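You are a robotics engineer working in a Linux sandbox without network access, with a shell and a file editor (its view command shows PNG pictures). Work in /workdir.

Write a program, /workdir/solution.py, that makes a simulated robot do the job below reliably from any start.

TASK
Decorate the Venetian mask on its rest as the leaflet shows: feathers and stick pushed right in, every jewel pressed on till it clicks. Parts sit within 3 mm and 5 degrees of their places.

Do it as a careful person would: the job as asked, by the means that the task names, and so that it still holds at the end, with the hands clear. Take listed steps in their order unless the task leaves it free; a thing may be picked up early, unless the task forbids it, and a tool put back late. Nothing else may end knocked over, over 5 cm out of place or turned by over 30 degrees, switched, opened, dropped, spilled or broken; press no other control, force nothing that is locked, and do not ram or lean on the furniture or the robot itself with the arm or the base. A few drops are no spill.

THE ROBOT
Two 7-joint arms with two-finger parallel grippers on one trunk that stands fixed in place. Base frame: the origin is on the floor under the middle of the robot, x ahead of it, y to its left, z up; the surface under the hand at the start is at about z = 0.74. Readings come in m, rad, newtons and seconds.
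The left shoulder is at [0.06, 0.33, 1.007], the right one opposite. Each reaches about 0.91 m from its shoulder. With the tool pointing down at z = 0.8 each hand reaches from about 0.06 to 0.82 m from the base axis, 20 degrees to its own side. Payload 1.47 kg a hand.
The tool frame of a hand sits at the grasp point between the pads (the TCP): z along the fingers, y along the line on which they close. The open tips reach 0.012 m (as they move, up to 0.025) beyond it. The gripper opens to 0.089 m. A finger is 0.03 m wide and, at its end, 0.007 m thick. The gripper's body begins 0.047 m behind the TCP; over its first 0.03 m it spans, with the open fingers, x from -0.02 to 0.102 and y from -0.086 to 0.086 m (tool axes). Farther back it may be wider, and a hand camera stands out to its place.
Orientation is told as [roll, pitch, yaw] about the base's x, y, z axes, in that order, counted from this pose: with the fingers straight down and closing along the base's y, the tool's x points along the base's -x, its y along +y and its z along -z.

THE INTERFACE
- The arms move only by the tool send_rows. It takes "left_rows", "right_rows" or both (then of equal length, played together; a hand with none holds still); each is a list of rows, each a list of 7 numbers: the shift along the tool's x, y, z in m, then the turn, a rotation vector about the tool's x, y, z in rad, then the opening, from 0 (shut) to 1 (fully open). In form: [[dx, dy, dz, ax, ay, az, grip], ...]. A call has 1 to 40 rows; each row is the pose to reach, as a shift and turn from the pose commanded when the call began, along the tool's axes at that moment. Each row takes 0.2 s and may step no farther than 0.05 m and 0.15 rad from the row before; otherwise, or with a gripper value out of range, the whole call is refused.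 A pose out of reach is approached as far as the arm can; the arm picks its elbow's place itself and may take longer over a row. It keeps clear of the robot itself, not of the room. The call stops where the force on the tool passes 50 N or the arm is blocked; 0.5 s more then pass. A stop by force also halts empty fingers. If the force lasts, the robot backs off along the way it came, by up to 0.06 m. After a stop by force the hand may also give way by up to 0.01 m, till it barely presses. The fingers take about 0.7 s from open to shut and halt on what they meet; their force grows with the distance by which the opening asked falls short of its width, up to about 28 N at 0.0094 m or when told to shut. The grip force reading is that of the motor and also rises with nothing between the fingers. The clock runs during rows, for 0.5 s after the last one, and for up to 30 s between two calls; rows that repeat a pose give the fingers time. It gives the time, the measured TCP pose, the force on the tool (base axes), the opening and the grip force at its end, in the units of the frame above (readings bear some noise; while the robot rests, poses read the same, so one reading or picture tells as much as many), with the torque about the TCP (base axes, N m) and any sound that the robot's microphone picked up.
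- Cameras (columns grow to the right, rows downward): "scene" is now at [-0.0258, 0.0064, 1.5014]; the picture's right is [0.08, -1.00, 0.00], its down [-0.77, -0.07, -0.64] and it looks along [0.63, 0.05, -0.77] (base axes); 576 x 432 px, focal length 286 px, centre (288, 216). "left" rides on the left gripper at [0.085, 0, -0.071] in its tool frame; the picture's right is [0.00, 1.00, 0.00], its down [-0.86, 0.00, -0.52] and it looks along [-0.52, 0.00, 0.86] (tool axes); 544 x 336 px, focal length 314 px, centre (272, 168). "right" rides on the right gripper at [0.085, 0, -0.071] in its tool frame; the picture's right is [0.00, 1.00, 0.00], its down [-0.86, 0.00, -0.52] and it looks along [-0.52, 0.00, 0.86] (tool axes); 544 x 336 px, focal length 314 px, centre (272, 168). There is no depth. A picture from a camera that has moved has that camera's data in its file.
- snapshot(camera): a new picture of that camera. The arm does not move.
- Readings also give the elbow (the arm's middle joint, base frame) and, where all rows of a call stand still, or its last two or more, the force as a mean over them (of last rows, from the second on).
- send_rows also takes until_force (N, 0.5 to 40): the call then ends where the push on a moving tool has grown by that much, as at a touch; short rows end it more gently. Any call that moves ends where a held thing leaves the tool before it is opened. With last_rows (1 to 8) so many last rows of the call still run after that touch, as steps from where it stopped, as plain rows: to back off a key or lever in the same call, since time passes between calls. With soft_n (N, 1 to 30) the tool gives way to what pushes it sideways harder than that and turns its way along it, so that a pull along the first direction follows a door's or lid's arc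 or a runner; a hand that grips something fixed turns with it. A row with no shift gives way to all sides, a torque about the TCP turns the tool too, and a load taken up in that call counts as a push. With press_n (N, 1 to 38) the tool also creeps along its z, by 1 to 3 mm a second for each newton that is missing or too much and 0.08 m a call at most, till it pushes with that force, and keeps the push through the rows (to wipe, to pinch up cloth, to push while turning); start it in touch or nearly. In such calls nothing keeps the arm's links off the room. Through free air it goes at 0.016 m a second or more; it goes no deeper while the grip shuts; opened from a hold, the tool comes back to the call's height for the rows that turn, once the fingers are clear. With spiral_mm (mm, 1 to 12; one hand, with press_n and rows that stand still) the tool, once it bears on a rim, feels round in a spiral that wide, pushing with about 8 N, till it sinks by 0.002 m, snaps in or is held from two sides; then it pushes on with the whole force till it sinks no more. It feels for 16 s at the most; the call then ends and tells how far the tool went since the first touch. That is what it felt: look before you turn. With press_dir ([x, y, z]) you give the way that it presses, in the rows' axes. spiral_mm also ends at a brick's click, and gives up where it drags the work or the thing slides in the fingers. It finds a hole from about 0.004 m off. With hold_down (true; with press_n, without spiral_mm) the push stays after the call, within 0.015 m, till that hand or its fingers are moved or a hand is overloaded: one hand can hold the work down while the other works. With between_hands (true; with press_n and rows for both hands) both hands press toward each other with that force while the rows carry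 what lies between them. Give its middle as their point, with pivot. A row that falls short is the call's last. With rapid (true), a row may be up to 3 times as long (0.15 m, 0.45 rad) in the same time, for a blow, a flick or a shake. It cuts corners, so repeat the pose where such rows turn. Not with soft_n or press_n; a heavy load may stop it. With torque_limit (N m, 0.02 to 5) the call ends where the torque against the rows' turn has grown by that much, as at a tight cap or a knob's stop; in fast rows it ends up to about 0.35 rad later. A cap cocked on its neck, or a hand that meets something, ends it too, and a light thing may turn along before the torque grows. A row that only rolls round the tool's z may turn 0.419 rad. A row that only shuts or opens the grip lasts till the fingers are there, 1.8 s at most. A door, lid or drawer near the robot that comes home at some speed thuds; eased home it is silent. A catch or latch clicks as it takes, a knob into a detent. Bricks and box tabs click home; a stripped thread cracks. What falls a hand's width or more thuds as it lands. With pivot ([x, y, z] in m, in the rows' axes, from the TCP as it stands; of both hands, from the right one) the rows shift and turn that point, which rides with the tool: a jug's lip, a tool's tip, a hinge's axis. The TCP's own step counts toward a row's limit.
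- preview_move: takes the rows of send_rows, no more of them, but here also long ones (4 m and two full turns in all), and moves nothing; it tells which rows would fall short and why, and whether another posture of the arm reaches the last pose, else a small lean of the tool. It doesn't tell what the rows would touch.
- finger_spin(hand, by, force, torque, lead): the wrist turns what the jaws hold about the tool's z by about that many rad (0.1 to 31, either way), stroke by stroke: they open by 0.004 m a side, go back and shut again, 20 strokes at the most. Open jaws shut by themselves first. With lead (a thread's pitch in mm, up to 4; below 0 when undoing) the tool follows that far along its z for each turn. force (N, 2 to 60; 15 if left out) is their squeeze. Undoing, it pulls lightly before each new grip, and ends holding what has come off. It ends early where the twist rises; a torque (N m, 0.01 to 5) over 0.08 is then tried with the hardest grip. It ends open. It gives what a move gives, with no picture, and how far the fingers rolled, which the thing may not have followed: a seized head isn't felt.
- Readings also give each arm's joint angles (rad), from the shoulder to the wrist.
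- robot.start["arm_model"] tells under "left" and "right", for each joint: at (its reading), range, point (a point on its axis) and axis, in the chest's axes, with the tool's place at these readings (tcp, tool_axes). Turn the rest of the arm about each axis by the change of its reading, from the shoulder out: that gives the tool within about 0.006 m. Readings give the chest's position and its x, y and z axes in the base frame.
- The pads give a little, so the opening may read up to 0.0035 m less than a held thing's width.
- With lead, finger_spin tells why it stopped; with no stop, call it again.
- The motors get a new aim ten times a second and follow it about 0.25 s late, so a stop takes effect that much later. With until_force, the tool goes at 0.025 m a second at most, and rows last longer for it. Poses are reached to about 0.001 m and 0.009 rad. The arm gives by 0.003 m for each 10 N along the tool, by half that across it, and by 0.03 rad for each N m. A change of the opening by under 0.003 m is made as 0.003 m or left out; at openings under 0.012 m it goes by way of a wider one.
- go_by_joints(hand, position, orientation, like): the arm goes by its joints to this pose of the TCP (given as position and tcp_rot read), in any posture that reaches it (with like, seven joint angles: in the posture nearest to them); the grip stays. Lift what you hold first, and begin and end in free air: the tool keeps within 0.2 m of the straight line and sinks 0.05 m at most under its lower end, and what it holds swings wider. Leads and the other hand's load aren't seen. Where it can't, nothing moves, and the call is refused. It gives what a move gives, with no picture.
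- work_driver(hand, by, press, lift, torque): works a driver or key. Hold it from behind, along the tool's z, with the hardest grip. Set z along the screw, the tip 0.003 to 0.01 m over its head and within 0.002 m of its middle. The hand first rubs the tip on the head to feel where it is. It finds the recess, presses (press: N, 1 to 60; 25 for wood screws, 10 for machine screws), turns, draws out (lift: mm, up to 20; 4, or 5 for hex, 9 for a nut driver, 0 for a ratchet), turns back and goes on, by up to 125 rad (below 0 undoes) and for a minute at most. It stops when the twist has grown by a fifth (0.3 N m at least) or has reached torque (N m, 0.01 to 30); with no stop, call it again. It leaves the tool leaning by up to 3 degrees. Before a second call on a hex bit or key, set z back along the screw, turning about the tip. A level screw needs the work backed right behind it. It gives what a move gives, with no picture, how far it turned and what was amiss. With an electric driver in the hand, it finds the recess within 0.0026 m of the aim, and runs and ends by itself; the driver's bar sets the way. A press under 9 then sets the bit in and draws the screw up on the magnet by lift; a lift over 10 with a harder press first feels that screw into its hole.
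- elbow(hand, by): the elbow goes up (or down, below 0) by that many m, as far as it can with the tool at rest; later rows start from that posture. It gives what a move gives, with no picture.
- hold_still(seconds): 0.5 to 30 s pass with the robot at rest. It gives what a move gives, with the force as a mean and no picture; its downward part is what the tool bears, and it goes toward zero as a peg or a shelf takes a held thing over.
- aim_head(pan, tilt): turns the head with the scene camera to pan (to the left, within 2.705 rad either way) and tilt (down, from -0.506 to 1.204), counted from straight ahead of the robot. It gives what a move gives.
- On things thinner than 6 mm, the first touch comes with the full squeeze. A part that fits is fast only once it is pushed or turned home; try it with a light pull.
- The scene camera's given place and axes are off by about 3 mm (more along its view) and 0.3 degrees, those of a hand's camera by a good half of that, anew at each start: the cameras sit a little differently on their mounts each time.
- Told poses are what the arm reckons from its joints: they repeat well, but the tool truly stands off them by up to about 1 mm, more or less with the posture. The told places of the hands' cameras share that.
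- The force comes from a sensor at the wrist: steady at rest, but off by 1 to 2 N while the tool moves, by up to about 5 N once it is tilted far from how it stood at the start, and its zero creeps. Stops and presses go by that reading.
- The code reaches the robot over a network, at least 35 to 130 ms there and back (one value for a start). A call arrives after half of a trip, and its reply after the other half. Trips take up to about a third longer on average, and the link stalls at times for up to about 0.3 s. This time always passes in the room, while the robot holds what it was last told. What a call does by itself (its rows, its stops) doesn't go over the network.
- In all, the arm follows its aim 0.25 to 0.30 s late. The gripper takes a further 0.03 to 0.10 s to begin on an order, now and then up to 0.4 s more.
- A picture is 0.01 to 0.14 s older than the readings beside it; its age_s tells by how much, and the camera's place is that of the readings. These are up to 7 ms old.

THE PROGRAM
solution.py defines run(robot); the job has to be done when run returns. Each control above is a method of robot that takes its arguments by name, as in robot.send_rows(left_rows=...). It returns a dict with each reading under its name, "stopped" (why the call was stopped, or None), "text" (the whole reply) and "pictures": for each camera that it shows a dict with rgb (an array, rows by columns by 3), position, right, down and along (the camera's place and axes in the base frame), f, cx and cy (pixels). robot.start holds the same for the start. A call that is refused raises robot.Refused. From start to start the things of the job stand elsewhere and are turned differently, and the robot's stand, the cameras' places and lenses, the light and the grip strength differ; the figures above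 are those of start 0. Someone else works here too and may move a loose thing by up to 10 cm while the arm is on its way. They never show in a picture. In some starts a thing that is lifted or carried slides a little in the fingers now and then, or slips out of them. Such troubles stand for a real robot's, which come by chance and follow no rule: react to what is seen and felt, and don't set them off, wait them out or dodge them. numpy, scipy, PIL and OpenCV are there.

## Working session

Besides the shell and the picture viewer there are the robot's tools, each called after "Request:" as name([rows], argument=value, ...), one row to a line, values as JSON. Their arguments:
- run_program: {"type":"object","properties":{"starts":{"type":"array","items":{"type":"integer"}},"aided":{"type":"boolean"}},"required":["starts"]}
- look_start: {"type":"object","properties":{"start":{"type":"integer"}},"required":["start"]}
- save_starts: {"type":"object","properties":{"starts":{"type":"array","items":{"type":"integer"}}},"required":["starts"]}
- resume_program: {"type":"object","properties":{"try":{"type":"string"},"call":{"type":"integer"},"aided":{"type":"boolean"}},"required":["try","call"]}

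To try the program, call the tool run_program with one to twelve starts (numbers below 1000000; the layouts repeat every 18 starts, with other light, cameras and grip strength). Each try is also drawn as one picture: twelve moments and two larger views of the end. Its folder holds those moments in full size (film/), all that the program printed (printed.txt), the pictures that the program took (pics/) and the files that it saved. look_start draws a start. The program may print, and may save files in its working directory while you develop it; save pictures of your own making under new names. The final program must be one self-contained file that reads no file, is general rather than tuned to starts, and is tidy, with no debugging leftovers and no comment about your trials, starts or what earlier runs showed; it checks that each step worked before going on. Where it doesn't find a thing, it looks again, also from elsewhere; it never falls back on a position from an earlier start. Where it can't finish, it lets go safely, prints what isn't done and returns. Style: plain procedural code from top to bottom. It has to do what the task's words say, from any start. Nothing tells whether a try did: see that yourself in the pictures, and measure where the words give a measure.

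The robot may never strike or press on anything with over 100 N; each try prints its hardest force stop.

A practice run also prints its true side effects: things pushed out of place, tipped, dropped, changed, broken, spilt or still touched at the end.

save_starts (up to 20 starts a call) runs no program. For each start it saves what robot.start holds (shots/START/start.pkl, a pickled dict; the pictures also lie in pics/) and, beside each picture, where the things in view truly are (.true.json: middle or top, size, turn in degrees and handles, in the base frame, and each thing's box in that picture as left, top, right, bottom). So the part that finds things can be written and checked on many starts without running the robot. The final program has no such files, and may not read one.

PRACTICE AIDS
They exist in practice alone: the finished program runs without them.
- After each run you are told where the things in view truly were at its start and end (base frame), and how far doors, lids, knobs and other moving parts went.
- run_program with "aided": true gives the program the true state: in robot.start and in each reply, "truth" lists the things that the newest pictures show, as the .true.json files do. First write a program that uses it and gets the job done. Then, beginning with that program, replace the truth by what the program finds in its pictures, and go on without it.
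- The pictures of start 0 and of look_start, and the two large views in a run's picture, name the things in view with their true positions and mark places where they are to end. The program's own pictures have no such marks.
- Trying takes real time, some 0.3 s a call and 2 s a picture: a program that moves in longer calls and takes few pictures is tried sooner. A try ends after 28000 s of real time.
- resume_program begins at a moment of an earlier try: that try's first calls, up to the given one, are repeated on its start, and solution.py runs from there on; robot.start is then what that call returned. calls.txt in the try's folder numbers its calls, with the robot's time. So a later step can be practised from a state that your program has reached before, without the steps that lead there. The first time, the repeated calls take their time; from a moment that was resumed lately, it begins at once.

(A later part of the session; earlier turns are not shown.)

```bash
cd /workdir/dev; cat p3_vision.py p4_jewelvision.py
```

```text
# ---------------------------------------------------------------- pictures

# Hue and its spread in degrees, and the saturation from which a colour counts.
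COLOURS = {'red': (356, 9, 0.5), 'pink': (336, 11, 0.35), 'purple': (272, 22, 0.25),
           'blue': (227, 16, 0.4), 'teal': (183, 17, 0.35), 'green': (135, 22, 0.35),
           'yellow': (48, 9, 0.65), 'orange': (25, 9, 0.68),
           'gold': (41, 12, 0.65), 'quill': (43, 11, 0.62)}


def picture(camera):
    shot = state['robot'].snapshot(camera=camera)['pictures'][camera]
    view = {'camera': camera, 'f': shot['f'], 'middle': np.array([shot['cx'], shot['cy']]) - 0.5,
            'rgb': cv2.GaussianBlur(np.float32(shot['rgb'] * state['gains'][camera]), (0, 0), 0.6),
            'clear': np.ones(shot['rgb'].shape[:2], np.float32)}
    if camera == 'scene':
        view['at'] = pose(shot['position'])
        view['at'][:3, :3] = np.c_[shot['right'], shot['down'], shot['along']]
        return view
    arm = arms[camera]
    view['tool'] = arm['at']
    view['at'] = arm['at'] @ arm['mount']
    half, tip = arm['opening'] / 2, tip_length(arm['opening'])
    for side in (1, -1):
        for thick, low, high in ((7, 0, 11), (12, 10, 28), (22, 27, 50)):
            cover(view, apply(arm['at'], [(x * MM, side * (half + y * MM), tip - z * MM)
                                          for x in (-16, 16) for y in (0, thick)
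                                          for z in (low, high)]))
    return view


def project(view, points):
    seen = apply(inv(view['at']), points)
    return seen[..., :2] / np.maximum(seen[..., 2:], 0.01) * view['f'] + view['middle']


def onto(view, pixels, z):
    """Where the rays through pixels meet a level."""
    flat = (np.asarray(pixels) - view['middle']) / view['f']
    rays = np.insert(flat, 2, 1, axis=-1) @ view['at'][:3, :3].T
    return view['at'][:3, 3] + rays * (z - view['at'][2, 3]) / np.minimum(rays[..., 2:], -0.05)


def sample(image, pixels):
    pixels = np.float32(np.clip(pixels, -9, 999))
    return cv2.remap(image, pixels[..., 0], pixels[..., 1], cv2.INTER_LINEAR)


def cover(view, points, convex=True):
    """Marks what lies behind these points as hidden."""
    corners = np.int32(np.round(project(view, points)))
    corners = cv2.convexHull(corners) if convex else corners
    cv2.fillPoly(view['clear'], [corners], 0)
    cv2.polylines(view['clear'], [corners], True, 0, 5)


def cover_part(view, shape, T):
    for _, top, thickness, edge, _ in shape:
        for z in (top, top - thickness):
            cover(view, apply(T, np.insert(edge, 2, z, axis=1)), False)


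def likeness(view, colour):
    """How well each pixel fits a colour, from 0 to 1."""
    if colour in view:
        return view[colour]
    hue, saturation, value = cv2.split(cv2.cvtColor(view['rgb'], cv2.COLOR_RGB2HSV))
    if colour == 'white':
        bright = np.percentile(value, 80)
        fit = ramp(saturation, 0.28, 0.14) * ramp(value, 0.35 * bright, 0.6 * bright)
    else:
        middle, width, least = COLOURS[colour]
        fit = (ramp(abs((hue - middle + 180) % 360 - 180), 1.4 * width, 0.8 * width)
               * ramp(saturation, least - 0.09, least + 0.09) * ramp(value, 8, 20))
    if colour == 'quill':  # Where it mirrors the lamp, it is pale yellow or white.
        pale = ramp(abs(hue - 54), 14, 10) * ramp(saturation, 0.04, 0.1) + ramp(view['rgb'].min(2), 220, 235)
        fit = np.maximum(fit, np.minimum(pale, 1) * ramp(value / np.median(value), 1.2, 1.35))
    if colour == 'orange':  # Shadows on the board have the same hue.
        fit *= ramp(value / (cv2.dilate(value * fit, np.ones((25, 25))) + 1), 0.6, 0.75)
    view[colour] = np.float32(fit)
    return view[colour]


def plan_view(view, frame, extent, cell):
    """The pixels at which a level grid round a frame is seen; rows run along y, columns along x."""
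    x, y = (np.arange(-int(half / cell), int(half / cell) + 1) * cell for half in extent)
    grid = np.dstack([*np.meshgrid(x, y), np.zeros((len(y), len(x)))])
    return apply(frame, grid), project(view, apply(frame, grid))


# ---------------------------------------------------------------- finding parts by their outlines

def middle_of(shape):
    points = np.vstack([layer[3] for layer in shape])
    middle = (points.min(0) + points.max(0)) / 2
    return np.r_[middle, 0], norm(points - middle, axis=1).max()


def search(view, shape, frame, extent, cell, yaws):
    """Slides and turns a part's outline over a level area; gives the best score and pose."""
    middle, radius = middle_of(shape)
    half = int(radius / cell) + 5
    grid, pixels = plan_view(view, frame, np.add(extent, half * cell), cell)
    clear = sample(view['clear'], pixels)
    maps = [sample(likeness(view, layer[0]), pixels) * clear + 0.15 * (1 - clear)
            for layer in shape]
    best = -1, frame
    for yaw in yaws:
        place = pose(yaw=yaw) @ pose(-middle)
        stamps = np.zeros((len(maps), 2 * half + 1, 2 * half + 1), np.float32)
        for stamp, (_, _, _, edge, holes) in zip(stamps, shape):
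            cv2.fillPoly(stamp, [np.int32(apply(place, np.insert(p, 2, 0, 1))[:, :2] / cell + half + 0.5)
                                 for p in [edge] + holes], 1)
        whole = stamps.max(0)
        ring = cv2.dilate(whole, np.ones((9, 9))) - whole
        scores = sum(cv2.matchTemplate(seen, stamp - 0.7 * ring * stamp.sum() / ring.sum(), cv2.TM_CCORR)
                     for seen, stamp in zip(maps, stamps)) / whole.sum()
        _, score, _, (column, row) = cv2.minMaxLoc(scores)
        if score > best[0]:
            best = score, pose(grid[row + half, column + half], yaw_of(frame)) @ place
    return best


def edge_points(polygon, is_hole):
    """Points along a polygon, and normals that point away from the material."""
    ends = np.roll(polygon, -1, axis=0)
    lengths = np.r_[0, np.cumsum(norm(ends - polygon, axis=1))]
    steps = np.arange(0.6 * MM, lengths[-1], min(1.5 * MM, lengths[-1] / 24))
    side = np.searchsorted(lengths, steps) - 1
    along = unit(ends - polygon)[side]
    sign = np.sign(cv2.contourArea(np.float32(polygon), True)) * (-1 if is_hole else 1)
    return polygon[side] + along * (steps - lengths[side])[:, None], sign * along[:, ::-1] * [1, -1]


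def match_edges(view, shape, T, reach):
    """Looks across a part's outline for its edge. Gives a row for each point in sight: its place
    on the part, the pixel found, the direction across the edge and a weight."""
    rows, sight = [], dict(view, clear=view['clear'].copy())
    across = np.arange(-reach - 2.5, reach + 2.6, 0.5)
    for layer in reversed(shape):
        colour, top, thickness, edge, holes = layer
        for polygon in [edge] + holes:
            points, out = edge_points(polygon, polygon is not edge)
            points, out = np.insert(points, 2, top, axis=1), np.insert(out, 2, 0, axis=1)
            pixels, beside, foot = (project(view, apply(T, points + step))
                                    for step in (0, np.cross(UP, out) * 1e-4, -UP * thickness))
            normals = unit(beside - pixels)[:, ::-1] * [-1, 1]
            wall = np.sum((foot - pixels) * normals, axis=1)
            line = pixels[:, None] + normals[:, None] * across[:, None]
            like, rgb = sample(likeness(view, colour), line), sample(view['rgb'], line)
            change = norm(rgb[:, :-2] - rgb[:, 2:], axis=2)
            before, here, after = change[:, 3:-5], change[:, 4:-4], change[:, 5:-3]
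            strength = (ramp(like[:, :-10] - like[:, 10:] * (wall < 1)[:, None], 0.1, 0.5)
                        * ramp(here, 2, 6) * (here >= before) * (here >= after))
            best = np.arange(len(points)), np.argmax(here * strength, axis=1)
            bend = np.minimum(before[best] - 2 * here[best] + after[best], -1e-3)
            offset = across[5:-5][best[1]] + np.clip((before[best] - after[best]) / bend / 4, -0.5, 0.5)
            # Where the side wall shows, the edge found may be its top or its foot.
            points[:, 2] -= thickness * ((wall > 0) & (offset > wall / 2))
            weight = strength[best] * np.where(wall < 1, 1, 0.4 if reach < 3 else 0.1)
            in_sight = sample(sight['clear'], line[:, abs(across) <= 2]).min(1) > 0.99
            rows.append(np.c_[points, pixels + normals * offset[:, None], normals, weight][in_sight])
        cover_part(sight, [layer], T)
    return np.vstack(rows)


def misfit(view, T, rows):
    return np.sum((project(view, apply(T, rows[:, :3])) - rows[:, 3:5]) * rows[:, 5:7], axis=1)


def fit_outline(views, shape, T, spread, reaches=(8, 4, 2), mount_spread=None):
    """Refines a part's pose on its edges; spread tells how far off its x, y, z and turns may be.
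    With mount_spread the camera's place on the hand is refined too. Gives the pose, and the
    share of the outline in sight that fits."""
    middle = pose(middle_of(shape)[0])
    scale = np.r_[0.3, spread, [] if mount_spread is None else mount_spread]
    cameras = [view['at'] for view in views]

    def place(x):
        if mount_spread is not None:
            for view, camera in zip(views, cameras):
                view['at'] = camera @ twist((x * scale)[7:])
        return T @ middle @ twist((x * scale)[1:7]) @ inv(middle)

    def errors(x):
        P = place(x)
        return np.concatenate([misfit(v, P, rows) for v, rows in zip(views, matches)]) + x[0] * scale[0]

    x = np.zeros(len(scale))
    for reach in reaches:
        P = place(x)
        matches = [match_edges(view, shape, P, reach) for view in views]
        strength = np.concatenate([rows[:, 7] for rows in matches])
        for width in (reach / 1.5, reach / 3, reach / 4):
            error = errors(x)
            slopes = np.array([errors(x + d) - error for d in np.eye(len(x)) * 0.01]) / 0.01
            weighted = slopes * strength / (1 + (error / width) ** 2) ** 2
            x = x - np.linalg.solve(weighted @ slopes.T + np.eye(len(x)), weighted @ error + x)
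    fits = np.sum((abs(errors(x)) < 1.2) * (strength > 0.15))
    return place(x), fits / max(len(strength), 20)


def spread(level, height, tilt, turn):
    return np.array([level * MM, level * MM, height * MM, tilt * DEG, tilt * DEG, turn * DEG])


def balance_white(view, T):
    """Sets a camera's colour gains by the mask's white card."""
    spots = np.array([(x, y, 0) for x in range(-8, 30, 4) for y in range(-60, 61, 4)]) * MM
    pixels = project(view, apply(T, spots))[None]
    white = np.median(sample(view['rgb'], pixels)[sample(view['clear'], pixels) > 0.99], axis=0)
    state['gains'][view['camera']] *= np.clip(white.mean() / white, 0.7, 1.4)


# ---------------------------------------------------------------- finding jewels
# A jewel's frame lies on its axis, JEWEL_MIDDLE over its base, with z toward the stone.

JEWEL_MIDDLE = 6 * MM
STONES = ('red', 'green', 'blue', 'teal')
CELL = 0.5 * MM
PATCH = np.float32(np.dstack(np.meshgrid(*[np.arange(-30, 31) * CELL] * 2)))
FAN = np.float32(circle((0, 0), 1, 32))
ALONG_FAN = np.moveaxis(PATCH @ FAN.T, 2, 0).copy()


def jewel_width(colour):
    return (19 if colour == 'red' else 14) * MM


def jewel_rings(colour):
    """The collar, the stone and the hole, each as rings of height and radius."""
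    radius = jewel_width(colour) / 2 / MM
    stones = {'red': [(7, 8.5), (13.5, 4.3)],
              'pearl': [(7.8, 6.2), (9.7, 5.9), (11.5, 5), (13, 3.4), (13.9, 1)]}
    solids = [(0.2, radius), (6.8, radius)], stones.get(colour, [(7, 6.1), (12, 3.2)]), [(0.6, 2.1)]
    return [np.array(rings) * MM - [JEWEL_MIDDLE, 0] for rings in solids]


def warmth(rgb):
    return (rgb[..., :2].min(2) - rgb[..., 2]) / (rgb.max(2) + 10)


def background(image, cell=MM):
    """A map without what is no larger than a jewel."""
    bar = np.ones((1, int(21 * MM / cell + 0.5) | 1), np.uint8)
    return np.max([cv2.morphologyEx(image, cv2.MORPH_OPEN, b) for b in (bar, bar.T)], axis=0)


def spot_jewels(view, frame, extent):
    """Small gold, pearly or stone-coloured spots on a level area: place and amount of each colour."""
    grid, pixels = plan_view(view, frame, np.add(extent, 20 * MM), MM)
    clear, rgb = sample(view['clear'], pixels), sample(view['rgb'], pixels)
    distance = norm(np.mgrid[-18:19, -18:19], axis=0)
    disc, ring = ramp(distance, 10, 5), (distance > 13) & (distance < 18)
    kernel = np.float32(disc / disc.sum() - 2.5 * ring / ring.sum())
    maps = {colour: sample(likeness(view, colour), pixels) for colour in STONES + ('gold',)}
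    warm, pale = warmth(rgb), rgb.min(2)
    maps['gold'] = np.maximum(maps['gold'], ramp(warm - background(warm), 0.06, 0.25))
    maps['pearl'] = (ramp(pale / (background(pale) + 8), 1.1, 1.4) * sample(likeness(view, 'white'), pixels)
                     * ramp(cv2.blur(maps['gold'], (21, 21)), 0, 0.02))
    amounts = {colour: cv2.filter2D(m * clear, -1, kernel) for colour, m in maps.items()}
    total = sum(np.maximum(amount, 0) for amount in amounts.values())
    peaks = (total == cv2.dilate(total, np.ones((21, 21)))) & (total > 0.15)
    peaks &= cv2.erode(clear, np.ones((15, 15)), borderValue=0) > 0.99
    return [(grid[i, j], {colour: amount[i, j] for colour, amount in amounts.items()})
            for i, j in np.argwhere(peaks)]


def jewel_patch(view, point):
    """A small square of the picture round a point, seen straight on."""
    ray = point - view['at'][:3, 3]
    right = unit(np.cross(view['at'][:3, 1], ray))
    axes = np.array([right, np.cross(unit(ray), right), unit(ray)])
    pixels = project(view, point + PATCH @ axes[:2])
    rgb = sample(view['rgb'], pixels) + 3
    tone = np.dstack([rgb / rgb.sum(2, keepdims=True) / 0.025, np.log(rgb.sum(2)) / 0.2])
    return {'view': view, 'axes': axes, 'range': norm(ray), 'pixels': pixels, 'tone': tone,
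            'clear': sample(view['clear'], pixels) > 0.99}


def draw_jewel(patch, colour, T):
    """Where the collar and the stone would show in a patch."""
    middle, axis = patch['axes'] @ (T[:3, 3] - patch['view']['at'][:3, 3]), patch['axes'] @ T[:3, 2]
    shapes = []
    for rings in jewel_rings(colour):
        centres = middle + rings[:, :1] * axis
        reach = centres[:, :2] @ FAN.T + rings[:, 1:] * np.sqrt(1.001 - (FAN @ axis[:2]) ** 2)
        reach = np.float32(reach * patch['range'] / centres[:, 2:]).max(0)
        shapes.append(0.5 - 0.5 * np.tanh((ALONG_FAN - reach[:, None, None]).max(0) / CELL))
    collar, stone, hole = shapes
    if axis[2] < 0:
        return np.array([collar * (1 - stone), stone, 0 * hole])
    return np.array([collar, stone * (1 - collar), hole * ramp(axis[2], 0, 0.5)])


def label_by_colour(patch, colour):
    """Sorts a patch's pixels into collar, stone and hole; a colour counts for nothing where the
    background has it too."""
    view, pixels, light = patch['view'], patch['pixels'], patch['tone'][..., 3]
    warm = warmth(sample(view['rgb'], pixels))
    floor = np.clip(background(warm, CELL), 0, 0.5)
    gold = ramp((warm - floor) / (0.6 - floor), 0.3, 0.55)
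    stone = sample(likeness(view, 'white' if colour == 'pearl' else colour), pixels)
    hole = (ramp(light - np.sum(light * gold) / (gold.sum() + 1), -2.5, -4.5)
            * ramp(cv2.blur(gold, (13, 13)), 0.4, 0.6))
    alike = background(stone, CELL)
    if colour == 'pearl':
        alike = cv2.dilate(alike, np.ones((41, 41)))
    patch['labels'] = np.array([np.maximum(gold, hole), stone, hole])
    patch['weights'] = np.array([ramp(floor, 0.5, 0.4), 1 - alike, ramp(floor, 0.5, 0.4)]) * patch['clear']


def label_by_example(patch, colour, T):
    """Sorts a patch's pixels by the tones that collar, stone and background have at this pose."""
    shapes = draw_jewel(patch, colour, T)[:2]
    tone = patch['tone'].reshape(-1, 4)
    odds = []
    for shape in (*shapes, 1 - shapes.sum(0)):
        examples = patch['tone'][(shape > 0.7) & patch['clear']]
        examples = examples[::len(examples) // 150 + 1]
        gaps = np.sum(tone ** 2, 1)[:, None] + np.sum(examples ** 2, 1) - 2 * tone @ examples.T
        odds.append(np.sum((1 + abs(gaps) / 4) ** -4, axis=1) / (len(examples) + 10))
    patch['labels'][:2] = (odds / (np.sum(odds, axis=0) + 1e-12))[:2].reshape(shapes.shape)
    patch['weights'][:2] = patch['clear']


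def adjust_jewel(patches, colour, T, play, rounds):
    """Moves a jewel's model till it fits the patches' labels; play tells by how much it may move
    level, move in height, tip and turn. Gives the misfit and the pose."""
    def place(x):
        x = x * np.delete(spread(*play), 3)
        return pose(T[:3, 3] + x[:3], x[4]) @ shifted(T, -T[:3, 3]) @ pose(pitch=x[3])

    def errors(x):
        return np.concatenate([((draw_jewel(p, colour, place(x)) - p['labels']) * p['weights']).ravel()
                               for p in patches]) / 3

    x = np.zeros(5)
    for _ in range(rounds):
        error = errors(x)
        slopes = np.array([errors(x + d) - error for d in np.eye(5) * 0.02]) / 0.02
        x -= np.linalg.solve(slopes @ slopes.T * 0.7 + np.eye(5), slopes @ error + x)
    return np.sum(errors(x) ** 2) + x @ x, place(x)


def labelled_patches(views, colour, point):
    patches = [jewel_patch(view, point) for view in views]
    for patch in patches:
        label_by_colour(patch, colour)
    return patches


def refine_jewel(views, colour, T, play):
    """Gives a jewel's pose, and how well its collar covers the gold in the poorest view."""
    patches = labelled_patches(views, colour, T[:3, 3])
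    golds = [patch['labels'][0] * patch['clear'] * (norm(PATCH, axis=2) < 13 * MM) for patch in patches]
    P = adjust_jewel(patches, colour, T, play, 5)[1]
    for _ in range(2):
        for patch in patches:
            label_by_example(patch, colour, P)
        P = adjust_jewel(patches, colour, T, play, 6)[1]
    collars = [draw_jewel(patch, colour, P)[0] * patch['clear'] for patch in patches]
    return P, min(2 * np.minimum(a, b).sum() / (a.sum() + b.sum() + 1) for a, b in zip(golds, collars))


def stone_colour(views, point):
    """The stone's colour; a pearl has none, and neither has a stone that is hidden."""
    patches = [jewel_patch(view, point) for view in views]
    areas = {'pearl': 12}
    for colour in STONES:
        maps = [sample(likeness(p['view'], colour), p['pixels']) for p in patches]
        areas[colour] = sum((m - background(m, CELL))[norm(PATCH, axis=2) < 11 * MM].sum() for m in maps)
    return max(areas, key=areas.get)


def fit_jewel(views, point):
    """Tries the ways in which a jewel can lie; gives its colour, pose and how well it fits."""
    colour = stone_colour(views, point)
    patches = labelled_patches(views, colour, point)
    ways = [(0, 0, 0), (0, 180, 0)] + [(yaw, 115, 15) for yaw in range(0, 360, 45)]
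    fits = [(*adjust_jewel(patches, colour, pose(point, yaw * DEG, tilt * DEG), (5, 5, play, 2 * play), 9), play)
            for yaw, tilt, play in ways]
    state['costs'] = fits[0][0], fits[1][0], min(f[0] for f in fits[2:])
    _, T, play = min(fits, key=lambda fit: fit[0])
    return (colour, *refine_jewel(views, colour, T, (3, 3, play, 2 * play)))
```

```bash
cd /workdir/dev; cat p5_find.py p6_parts.py
```

```text
# ---------------------------------------------------------------- the mask and the work area

REACH = 0.70

# Where the fingertips stand for the pictures of the work area, in the board's frame.
STANDS = [(85, 270, 190), (85, -270, 190), (70, 0, 190), (-125, 270, 120), (-125, 120, 120),
          (-125, -80, 120), (-125, -280, 120), (-10, 170, 150), (-10, -170, 150),
          (60, 430, 220), (60, -430, 220), (-90, 430, 220), (-90, -430, 220)]


def find_mask():
    for hand in arms:
        park(hand)
    for pan, tilt in ((0, 0.98), (0.4, 0.9), (-0.4, 0.9), (0, 0.7)):
        read(state['robot'].aim_head(pan=pan, tilt=tilt))
        view = picture('scene')
        score, M = search(view, state['work'], pose((0.5, 0, 0.74 - TABLE_Z)), (0.25, 0.35), 4 * MM,
                          np.arange(-90, 91, 6) * DEG)
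        if score > 0.6:
            M = fit_outline([view], state['work'], M, spread(10, 0.1, 0.01, 5), (3, 2))[0]
            state['mask'] = state['board'] = M
            return
    raise Trouble('the mask is not in sight')


def calibrate(hand):
    """Fits a hand camera's mount and the mask's pose to pictures from all sides and one touch."""
    M, side, views = state['mask'], SIDE[hand], []
    for heading, x, y, z in ((250, 0, 0, 70), (270, 0, 0, 70), (180, 0, -45, 70), (180, 0, 45, 70),
                             (90, 0, 0, 70), (20, 20, 0, 35)):
        travel(hand, M @ tool(np.array([x, y * side, z]) * MM, heading * side * DEG), WIDE)
        views.append(picture(hand))
        if len(views) == 1:
            score, M = search(views[0], state['work'], M, (0.03, 0.03), 2 * MM, np.arange(-8, 9, 2) * DEG)
            if score < 0.4:
                raise Trouble('the mask is not where it was seen')
            balance_white(views[0], M)
    bridge = M @ tool((-25 * MM, 0, 0), 20 * side * DEG)
    move(hand, raised(bridge, 25 * MM), opening=0, rest=4)
    approach(hand, raised(bridge, 8 * MM))
    if not feel(hand, raised(bridge, -12 * MM), step=MM):
        raise Trouble('the mask was not felt')
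    M = raised(M, arms[hand]['at'][2, 3] - bridge[2, 3])
    M, share = fit_outline(views[1:], state['work'], M, spread(5, 0.1, 0.1, 2), (12, 8, 4, 2, 2),
                           spread(3, 3, 0.3, 0.3))
    if share < 0.75:
        raise Trouble('the pictures of the mask do not agree')
    arms[hand]['mount'] = inv(views[1]['tool']) @ views[1]['at']
    state['mask'] = state['board'] = pose(M[:3, 3], yaw_of(M))
    state['safe z'] = M[2, 3] + 58 * MM
    return M


def prepare():
    """Finds the mask, and makes both hands agree on where it is."""
    find_mask()
    by_left, by_right = calibrate('left'), calibrate('right')
    state['mask'] = state['board'] = pose(by_right[:3, 3], (yaw_of(by_left) + yaw_of(by_right)) / 2)
    gap = (by_right - by_left)[:3, 3]
    left = arms['left']
    left.update(offset=left['offset'] + gap, at=shifted(left['at'], gap), aim=shifted(left['aim'], gap))


def follow_mask(view):
    """Brings the mask's pose up to date: it has some play on its rest, and the board is loose."""
    for play, reaches in ((1, (4, 2, 2)), (6, (16, 8, 4, 2))):
        M, share = fit_outline([view], state['work'], state['mask'], spread(play, 0.01, 0.01, play / 3), reaches)
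        if share > 0.6:
            state['mask'] = M
            return M
    raise Trouble('the mask is not where it was')


def overviews(near):
    """Pictures of the work area: first those at hand, then new ones, beginning near a point."""
    yield from reversed(list(state['overviews'].values()))
    near = apply(inv(state['board']), near) / MM
    for stand in sorted(STANDS, key=lambda s: np.hypot(2 * (s[0] - 40 - near[0]), s[1] - near[1])):
        T = state['board'] @ tool(np.array(stand) * MM, np.pi, 0, WIDE)
        hand = hand_for(T[:3, 3], reach=0.62)
        travel(hand, T, WIDE)
        state['overviews'].pop(stand, None)
        state['overviews'][stand] = picture(hand)
        yield state['overviews'][stand]


def forget(point, radius):
    """Blanks a place in the pictures at hand, since what they show there is out of date."""
    for view in state['overviews'].values():
        cover(view, np.insert(circle(point[:2], radius), 2, point[2], axis=1))


def hand_for(*points, reach=REACH):
    """The hand at work if it reaches the points, else the one that is nearer to them."""
    far = {hand: max(from_shoulder(hand, point)[0] for point in points) for hand in arms}
    return state['hand'] if far[state['hand']] < reach else min(far, key=far.get)


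def take(hand, G, width, room, squeeze, lift=MM):
    """Lowers the open fingers round a thing and shuts them on it; gives the tool's pose."""
    arm = arms[hand]
    opening = width + 2 * room
    approach(hand, raised(G, 16 * MM), opening)
    if feel(hand, G, step=1.6 * MM):
        if arm['at'][2, 3] > G[2, 3] + 3.5 * MM:
            raise Trouble('the fingers came down on something')
        move(hand, raised(arm['aim'], lift + tip_length(width) - tip_length(opening)))
    set_grip(hand, width - squeeze)
    arm['taken'] = arm['at']
    if abs(arm['opening'] - width) > 3 * MM:
        raise Trouble('the grip missed')
    return arm['at']


def release(hand, room):
    """Opens the fingers by so much a side and lifts them clear."""
    arms[hand]['taken'] = None
    set_grip(hand, arms[hand]['opening'] + 2 * room)
    move(hand, above(arms[hand]['aim']), step=8 * MM, rest=1)


def let_go():
    """Puts what a hand holds back where it was taken, and lifts the hands clear."""
    for hand, arm in arms.items():
        if arm['taken'] is not None and arm['opening'] > arm['grip'] * WIDE + 2 * MM:
            if norm(arm['at'][:3, 3] - arm['taken'][:3, 3]) > 3 * MM:
                travel(hand, raised(arm['taken'], 15 * MM))
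                feel(hand, arm['taken'])
            release(hand, 3 * MM)
        arm['taken'] = None
        if arm['at'][2, 3] < state['safe z'] - 2 * MM:
            move(hand, above(arm['aim']), step=8 * MM)


# ---------------------------------------------------------------- feathers, stick and flat parts

DEPTH = 23 * MM
SAG = pose((0, 0, -0.6 * MM), pitch=2 * DEG)
ROD_LEVELS = np.array([-12 * MM, BOARD_Z + 4 * MM, TABLE_Z + 4 * MM])
NUDGES = np.array([(0, 0), (0, 0), (1, 0), (-1, 0), (0, 1), (0, -1), (2, 0), (-2, 0)]) * 1.3 * MM


def place_of(name):
    if name in SOCKETS:
        return state['mask'] @ SOCKETS[name] @ SAG @ pose((-DEPTH, 0, 0))
    return raised(state['mask'], CARD * FLATS[name][3])


def grip_of(name):
    """The tool's pose in a part's frame, and the part's width there."""
    if name == 'stick':
        return tool((50 * MM, 0, -6.5 * MM), 0, 0, 8.5 * MM), 8.5 * MM
    if name in SOCKETS:
        return tool((42 * MM, 0, 0.7 * MM), 0, -15 * DEG, 8 * MM), 8 * MM
    x, y, heading, width = FLATS[name][4]
    depth = 7 if name == 'crown' else 5.5
    return tool(np.array([x, y, -depth]) * MM, heading * DEG, 0, width * MM), width * MM


def least_share(name):
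    """How much of a part's outline has to fit; the stick's stripes and the barbs break theirs up."""
    return 0.3 if name == 'stick' else 0.55 if name in SOCKETS else 0.75


def look_at_part(hand, name, T):
    """A part's pose from two close pictures, or None if it is not there."""
    shape, (grip, width) = SHAPES[name], grip_of(name)
    play = spread(3, 5, 3, 3) * [1, 1, 1, 0.01 if name in SOCKETS else 1, 1, 1]
    travel(hand, raised(T @ grip @ pose((0, 45 * MM, 0)), 60 * MM), WIDE)
    first = picture(hand)
    T = search(first, shape, T @ pose(middle_of(shape)[0]), (0.02, 0.02), 1.5 * MM, np.arange(-9, 10, 3) * DEG)[1]
    T, share = fit_outline([first], shape, T, play * [1, 1, 0.4, 0.3, 0.3, 1])
    if share < 0.8 * least_share(name):
        return None
    approach(hand, raised(T @ grip, 24 * MM), width + 36 * MM)
    second = picture(hand)
    T = fit_outline([first, second], shape, T, play, (8, 4, 2, 2))[0]
    gaps = state['board'][2, 3] + ROD_LEVELS - apply(T, middle_of(shape)[0])[2]
    if name in SOCKETS and min(abs(gaps)) < 4 * MM and tilt_of(T) < 3.5 * DEG:
        T = pose((*T[:2, 3], state['board'][2, 3] + ROD_LEVELS[np.argmin(abs(gaps))]), yaw_of(T))
    T, share = fit_outline([second], shape, T, spread(1, 0.01, 0.01, 1), (4, 2))
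    return T if share > least_share(name) else None


def find_part(name):
    """Searches the work area for a part; gives the hand that is over it, and its pose."""
    shape = SHAPES[name]
    middle = middle_of(shape)[0]
    side = -1 if name in SOCKETS or name.startswith('right') else 1
    guess = apply(state['board'], (-0.15 if name == 'stick' else 0.05, 0.3 * side, 0))
    for view in overviews(state['last seen'].get(name, guess)):
        area = pose(onto(view, view['middle'], state['board'][2, 3] - 13 * MM))
        T = search(view, shape, area, (0.18, 0.26), 2.5 * MM, np.arange(0, 360, 5) * DEG)[1]
        T, share = fit_outline([view], shape, T, spread(4, 4, 0.5, 4), (4, 3, 2))
        if share > least_share(name):
            hand = hand_for(apply(T, middle), apply(place_of(name), middle) if name in FLATS else T[:3, 3], reach=0)
            found = look_at_part(hand, name, T)
            for old in state['overviews'].values():
                cover_part(old, shape, T)
            if found is not None:
                return hand, found
    raise Trouble('it was not found')


def pick_part(name):
    """Finds and grips a part; gives the hand, and the part's pose in the tool's frame."""
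    hand, T = find_part(name)
    grip, width = grip_of(name)
    at = take(hand, T @ grip, width, 5 * MM, 8 * MM if name in SOCKETS else 5.5 * MM)
    held = inv(at) @ T
    held[1, 3] = inv(grip)[1, 3]
    return hand, held


def sight(hand, name, held):
    """Takes the held part's pose in the fingers, and the mask's, from one picture."""
    view = picture(hand)
    play = np.array([MM, 0.3 * MM, MM, 0.01 * DEG, 2 * DEG, 0.2 * DEG]) if name in SOCKETS else spread(2, 0.3, 1, 3)
    T, share = fit_outline([view], SHAPES[name], view['tool'] @ held, play, (12, 6, 3, 2))
    if name in FLATS and share < 0.6:
        raise Trouble('it has shifted in the fingers')
    cover_part(view, SHAPES[name], T)
    follow_mask(view)
    return inv(view['tool']) @ T


def check_part(hand, name):
    """How far a part is from its place, as shift and turn in its own frame."""
    set_grip(hand, WIDE)
    view = picture(hand)
    play = spread(3, 0.1, 2, 2) if name in SOCKETS else spread(2, 2, 2, 2)
    T, share = fit_outline([view], SHAPES[name], place_of(name), play, (8, 4, 2, 2))
    if share < least_share(name):
        raise Trouble('it is not in its place')
    cover_part(view, SHAPES[name], T)
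    follow_mask(view)
    middle = pose(middle_of(SHAPES[name])[0])
    return untwist(inv(place_of(name) @ middle) @ T @ middle)


def depth_in(hand, name, held):
    return -(inv(state['mask'] @ SOCKETS[name]) @ arms[hand]['at'] @ held)[0, 3]


def insert_rod(name):
    """Pushes a feather or the stick right into its socket. A feather comes in with its far end
    raised, which would else brush the leaflet."""
    hand, held = pick_part(name)
    rise = 0 if name == 'stick' else -7 * DEG

    def way_in(depth, nudge=(0, 0)):
        tip = pose((-depth, nudge[1], nudge[0]), 0, rise * ramp(depth, 9 * MM, -3 * MM))
        return state['mask'] @ SOCKETS[name] @ tip @ inv(held)

    travel(hand, raised(way_in(-3 * MM), 15 * MM))
    for nudge in NUDGES:
        seen = sight(hand, name, held)
        approach(hand, way_in(-3 * MM, nudge))
        touched = feel(hand, way_in(9 * MM, nudge), way_in(DEPTH + 9 * MM, nudge), force=3)
        if touched and 6 * MM < depth_in(hand, name, held) < DEPTH - 1.5 * MM:
            feel(hand, way_in(DEPTH + 12 * MM, nudge), force=6)
        if touched and depth_in(hand, name, held) > DEPTH - 4 * MM:
            break
        move(hand, way_in(min(9 * MM, depth_in(hand, name, held)), nudge), way_in(-4 * MM, nudge),
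             raised(way_in(-3 * MM), 15 * MM), step=4 * MM, rest=1)
    else:
        raise Trouble('it does not go into its socket')
    release(hand, 5 * MM)
    off = check_part(hand, name)
    if norm(off[:2]) > 6 * MM:
        raise Trouble('it is not right in')


def lay_flat(name):
    """Lowers a flat part over its pegs."""
    hand, held = pick_part(name)
    travel(hand, raised(state['mask'], 24 * MM) @ inv(held))
    for nudge in NUDGES:
        seen = sight(hand, name, held)
        hover, seat = (T @ pose((*nudge, 0)) @ inv(seen) for T in (raised(state['mask'], 21 * MM), place_of(name)))
        approach(hand, hover)
        feel(hand, seat, force=2)
        if arms[hand]['at'][2, 3] < seat[2, 3] + 4.5 * MM:
            break
        move(hand, raised(hover, 3 * MM), step=5 * MM, rest=1)
    else:
        raise Trouble('it does not go over its pegs')
    release(hand, 3 * MM)
    off = check_part(hand, name)
    if norm(off[:3]) > 2.5 * MM or norm(off[3:]) > 3.5 * DEG:
        raise Trouble('it does not lie flat on the mask')
    colour, edge, _, layer, _ = FLATS[name]
    state['work'].append((colour, layer * CARD, CARD, edge, []))


def push_home(name):
    """Pushes a feather or the stick right in once more, since they creep out when the mask is worked on."""
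    if name == 'stick':
        grip, width = tool((75 * MM, 0, -5 * MM), 0, 0, 8.5 * MM), 8.5 * MM
    else:
        grip, width = tool((98 * MM, 0, -4 * MM), 0, -10 * DEG, 28.8 * MM), 28.8 * MM
    hand = hand_for((place_of(name) @ grip)[:3, 3], reach=0)
    travel(hand, raised(place_of(name) @ grip, 30 * MM), width + 20 * MM)
    take(hand, place_of(name) @ grip, width, 6 * MM, 4 * MM)
    touched = feel(hand, shifted(arms[hand]['aim'], -12 * MM * place_of(name)[:3, 0]), force=2, step=0.7 * MM)
    release(hand, 5 * MM)
    if not touched:
        raise Trouble('it was not felt to reach the end of its socket')
```

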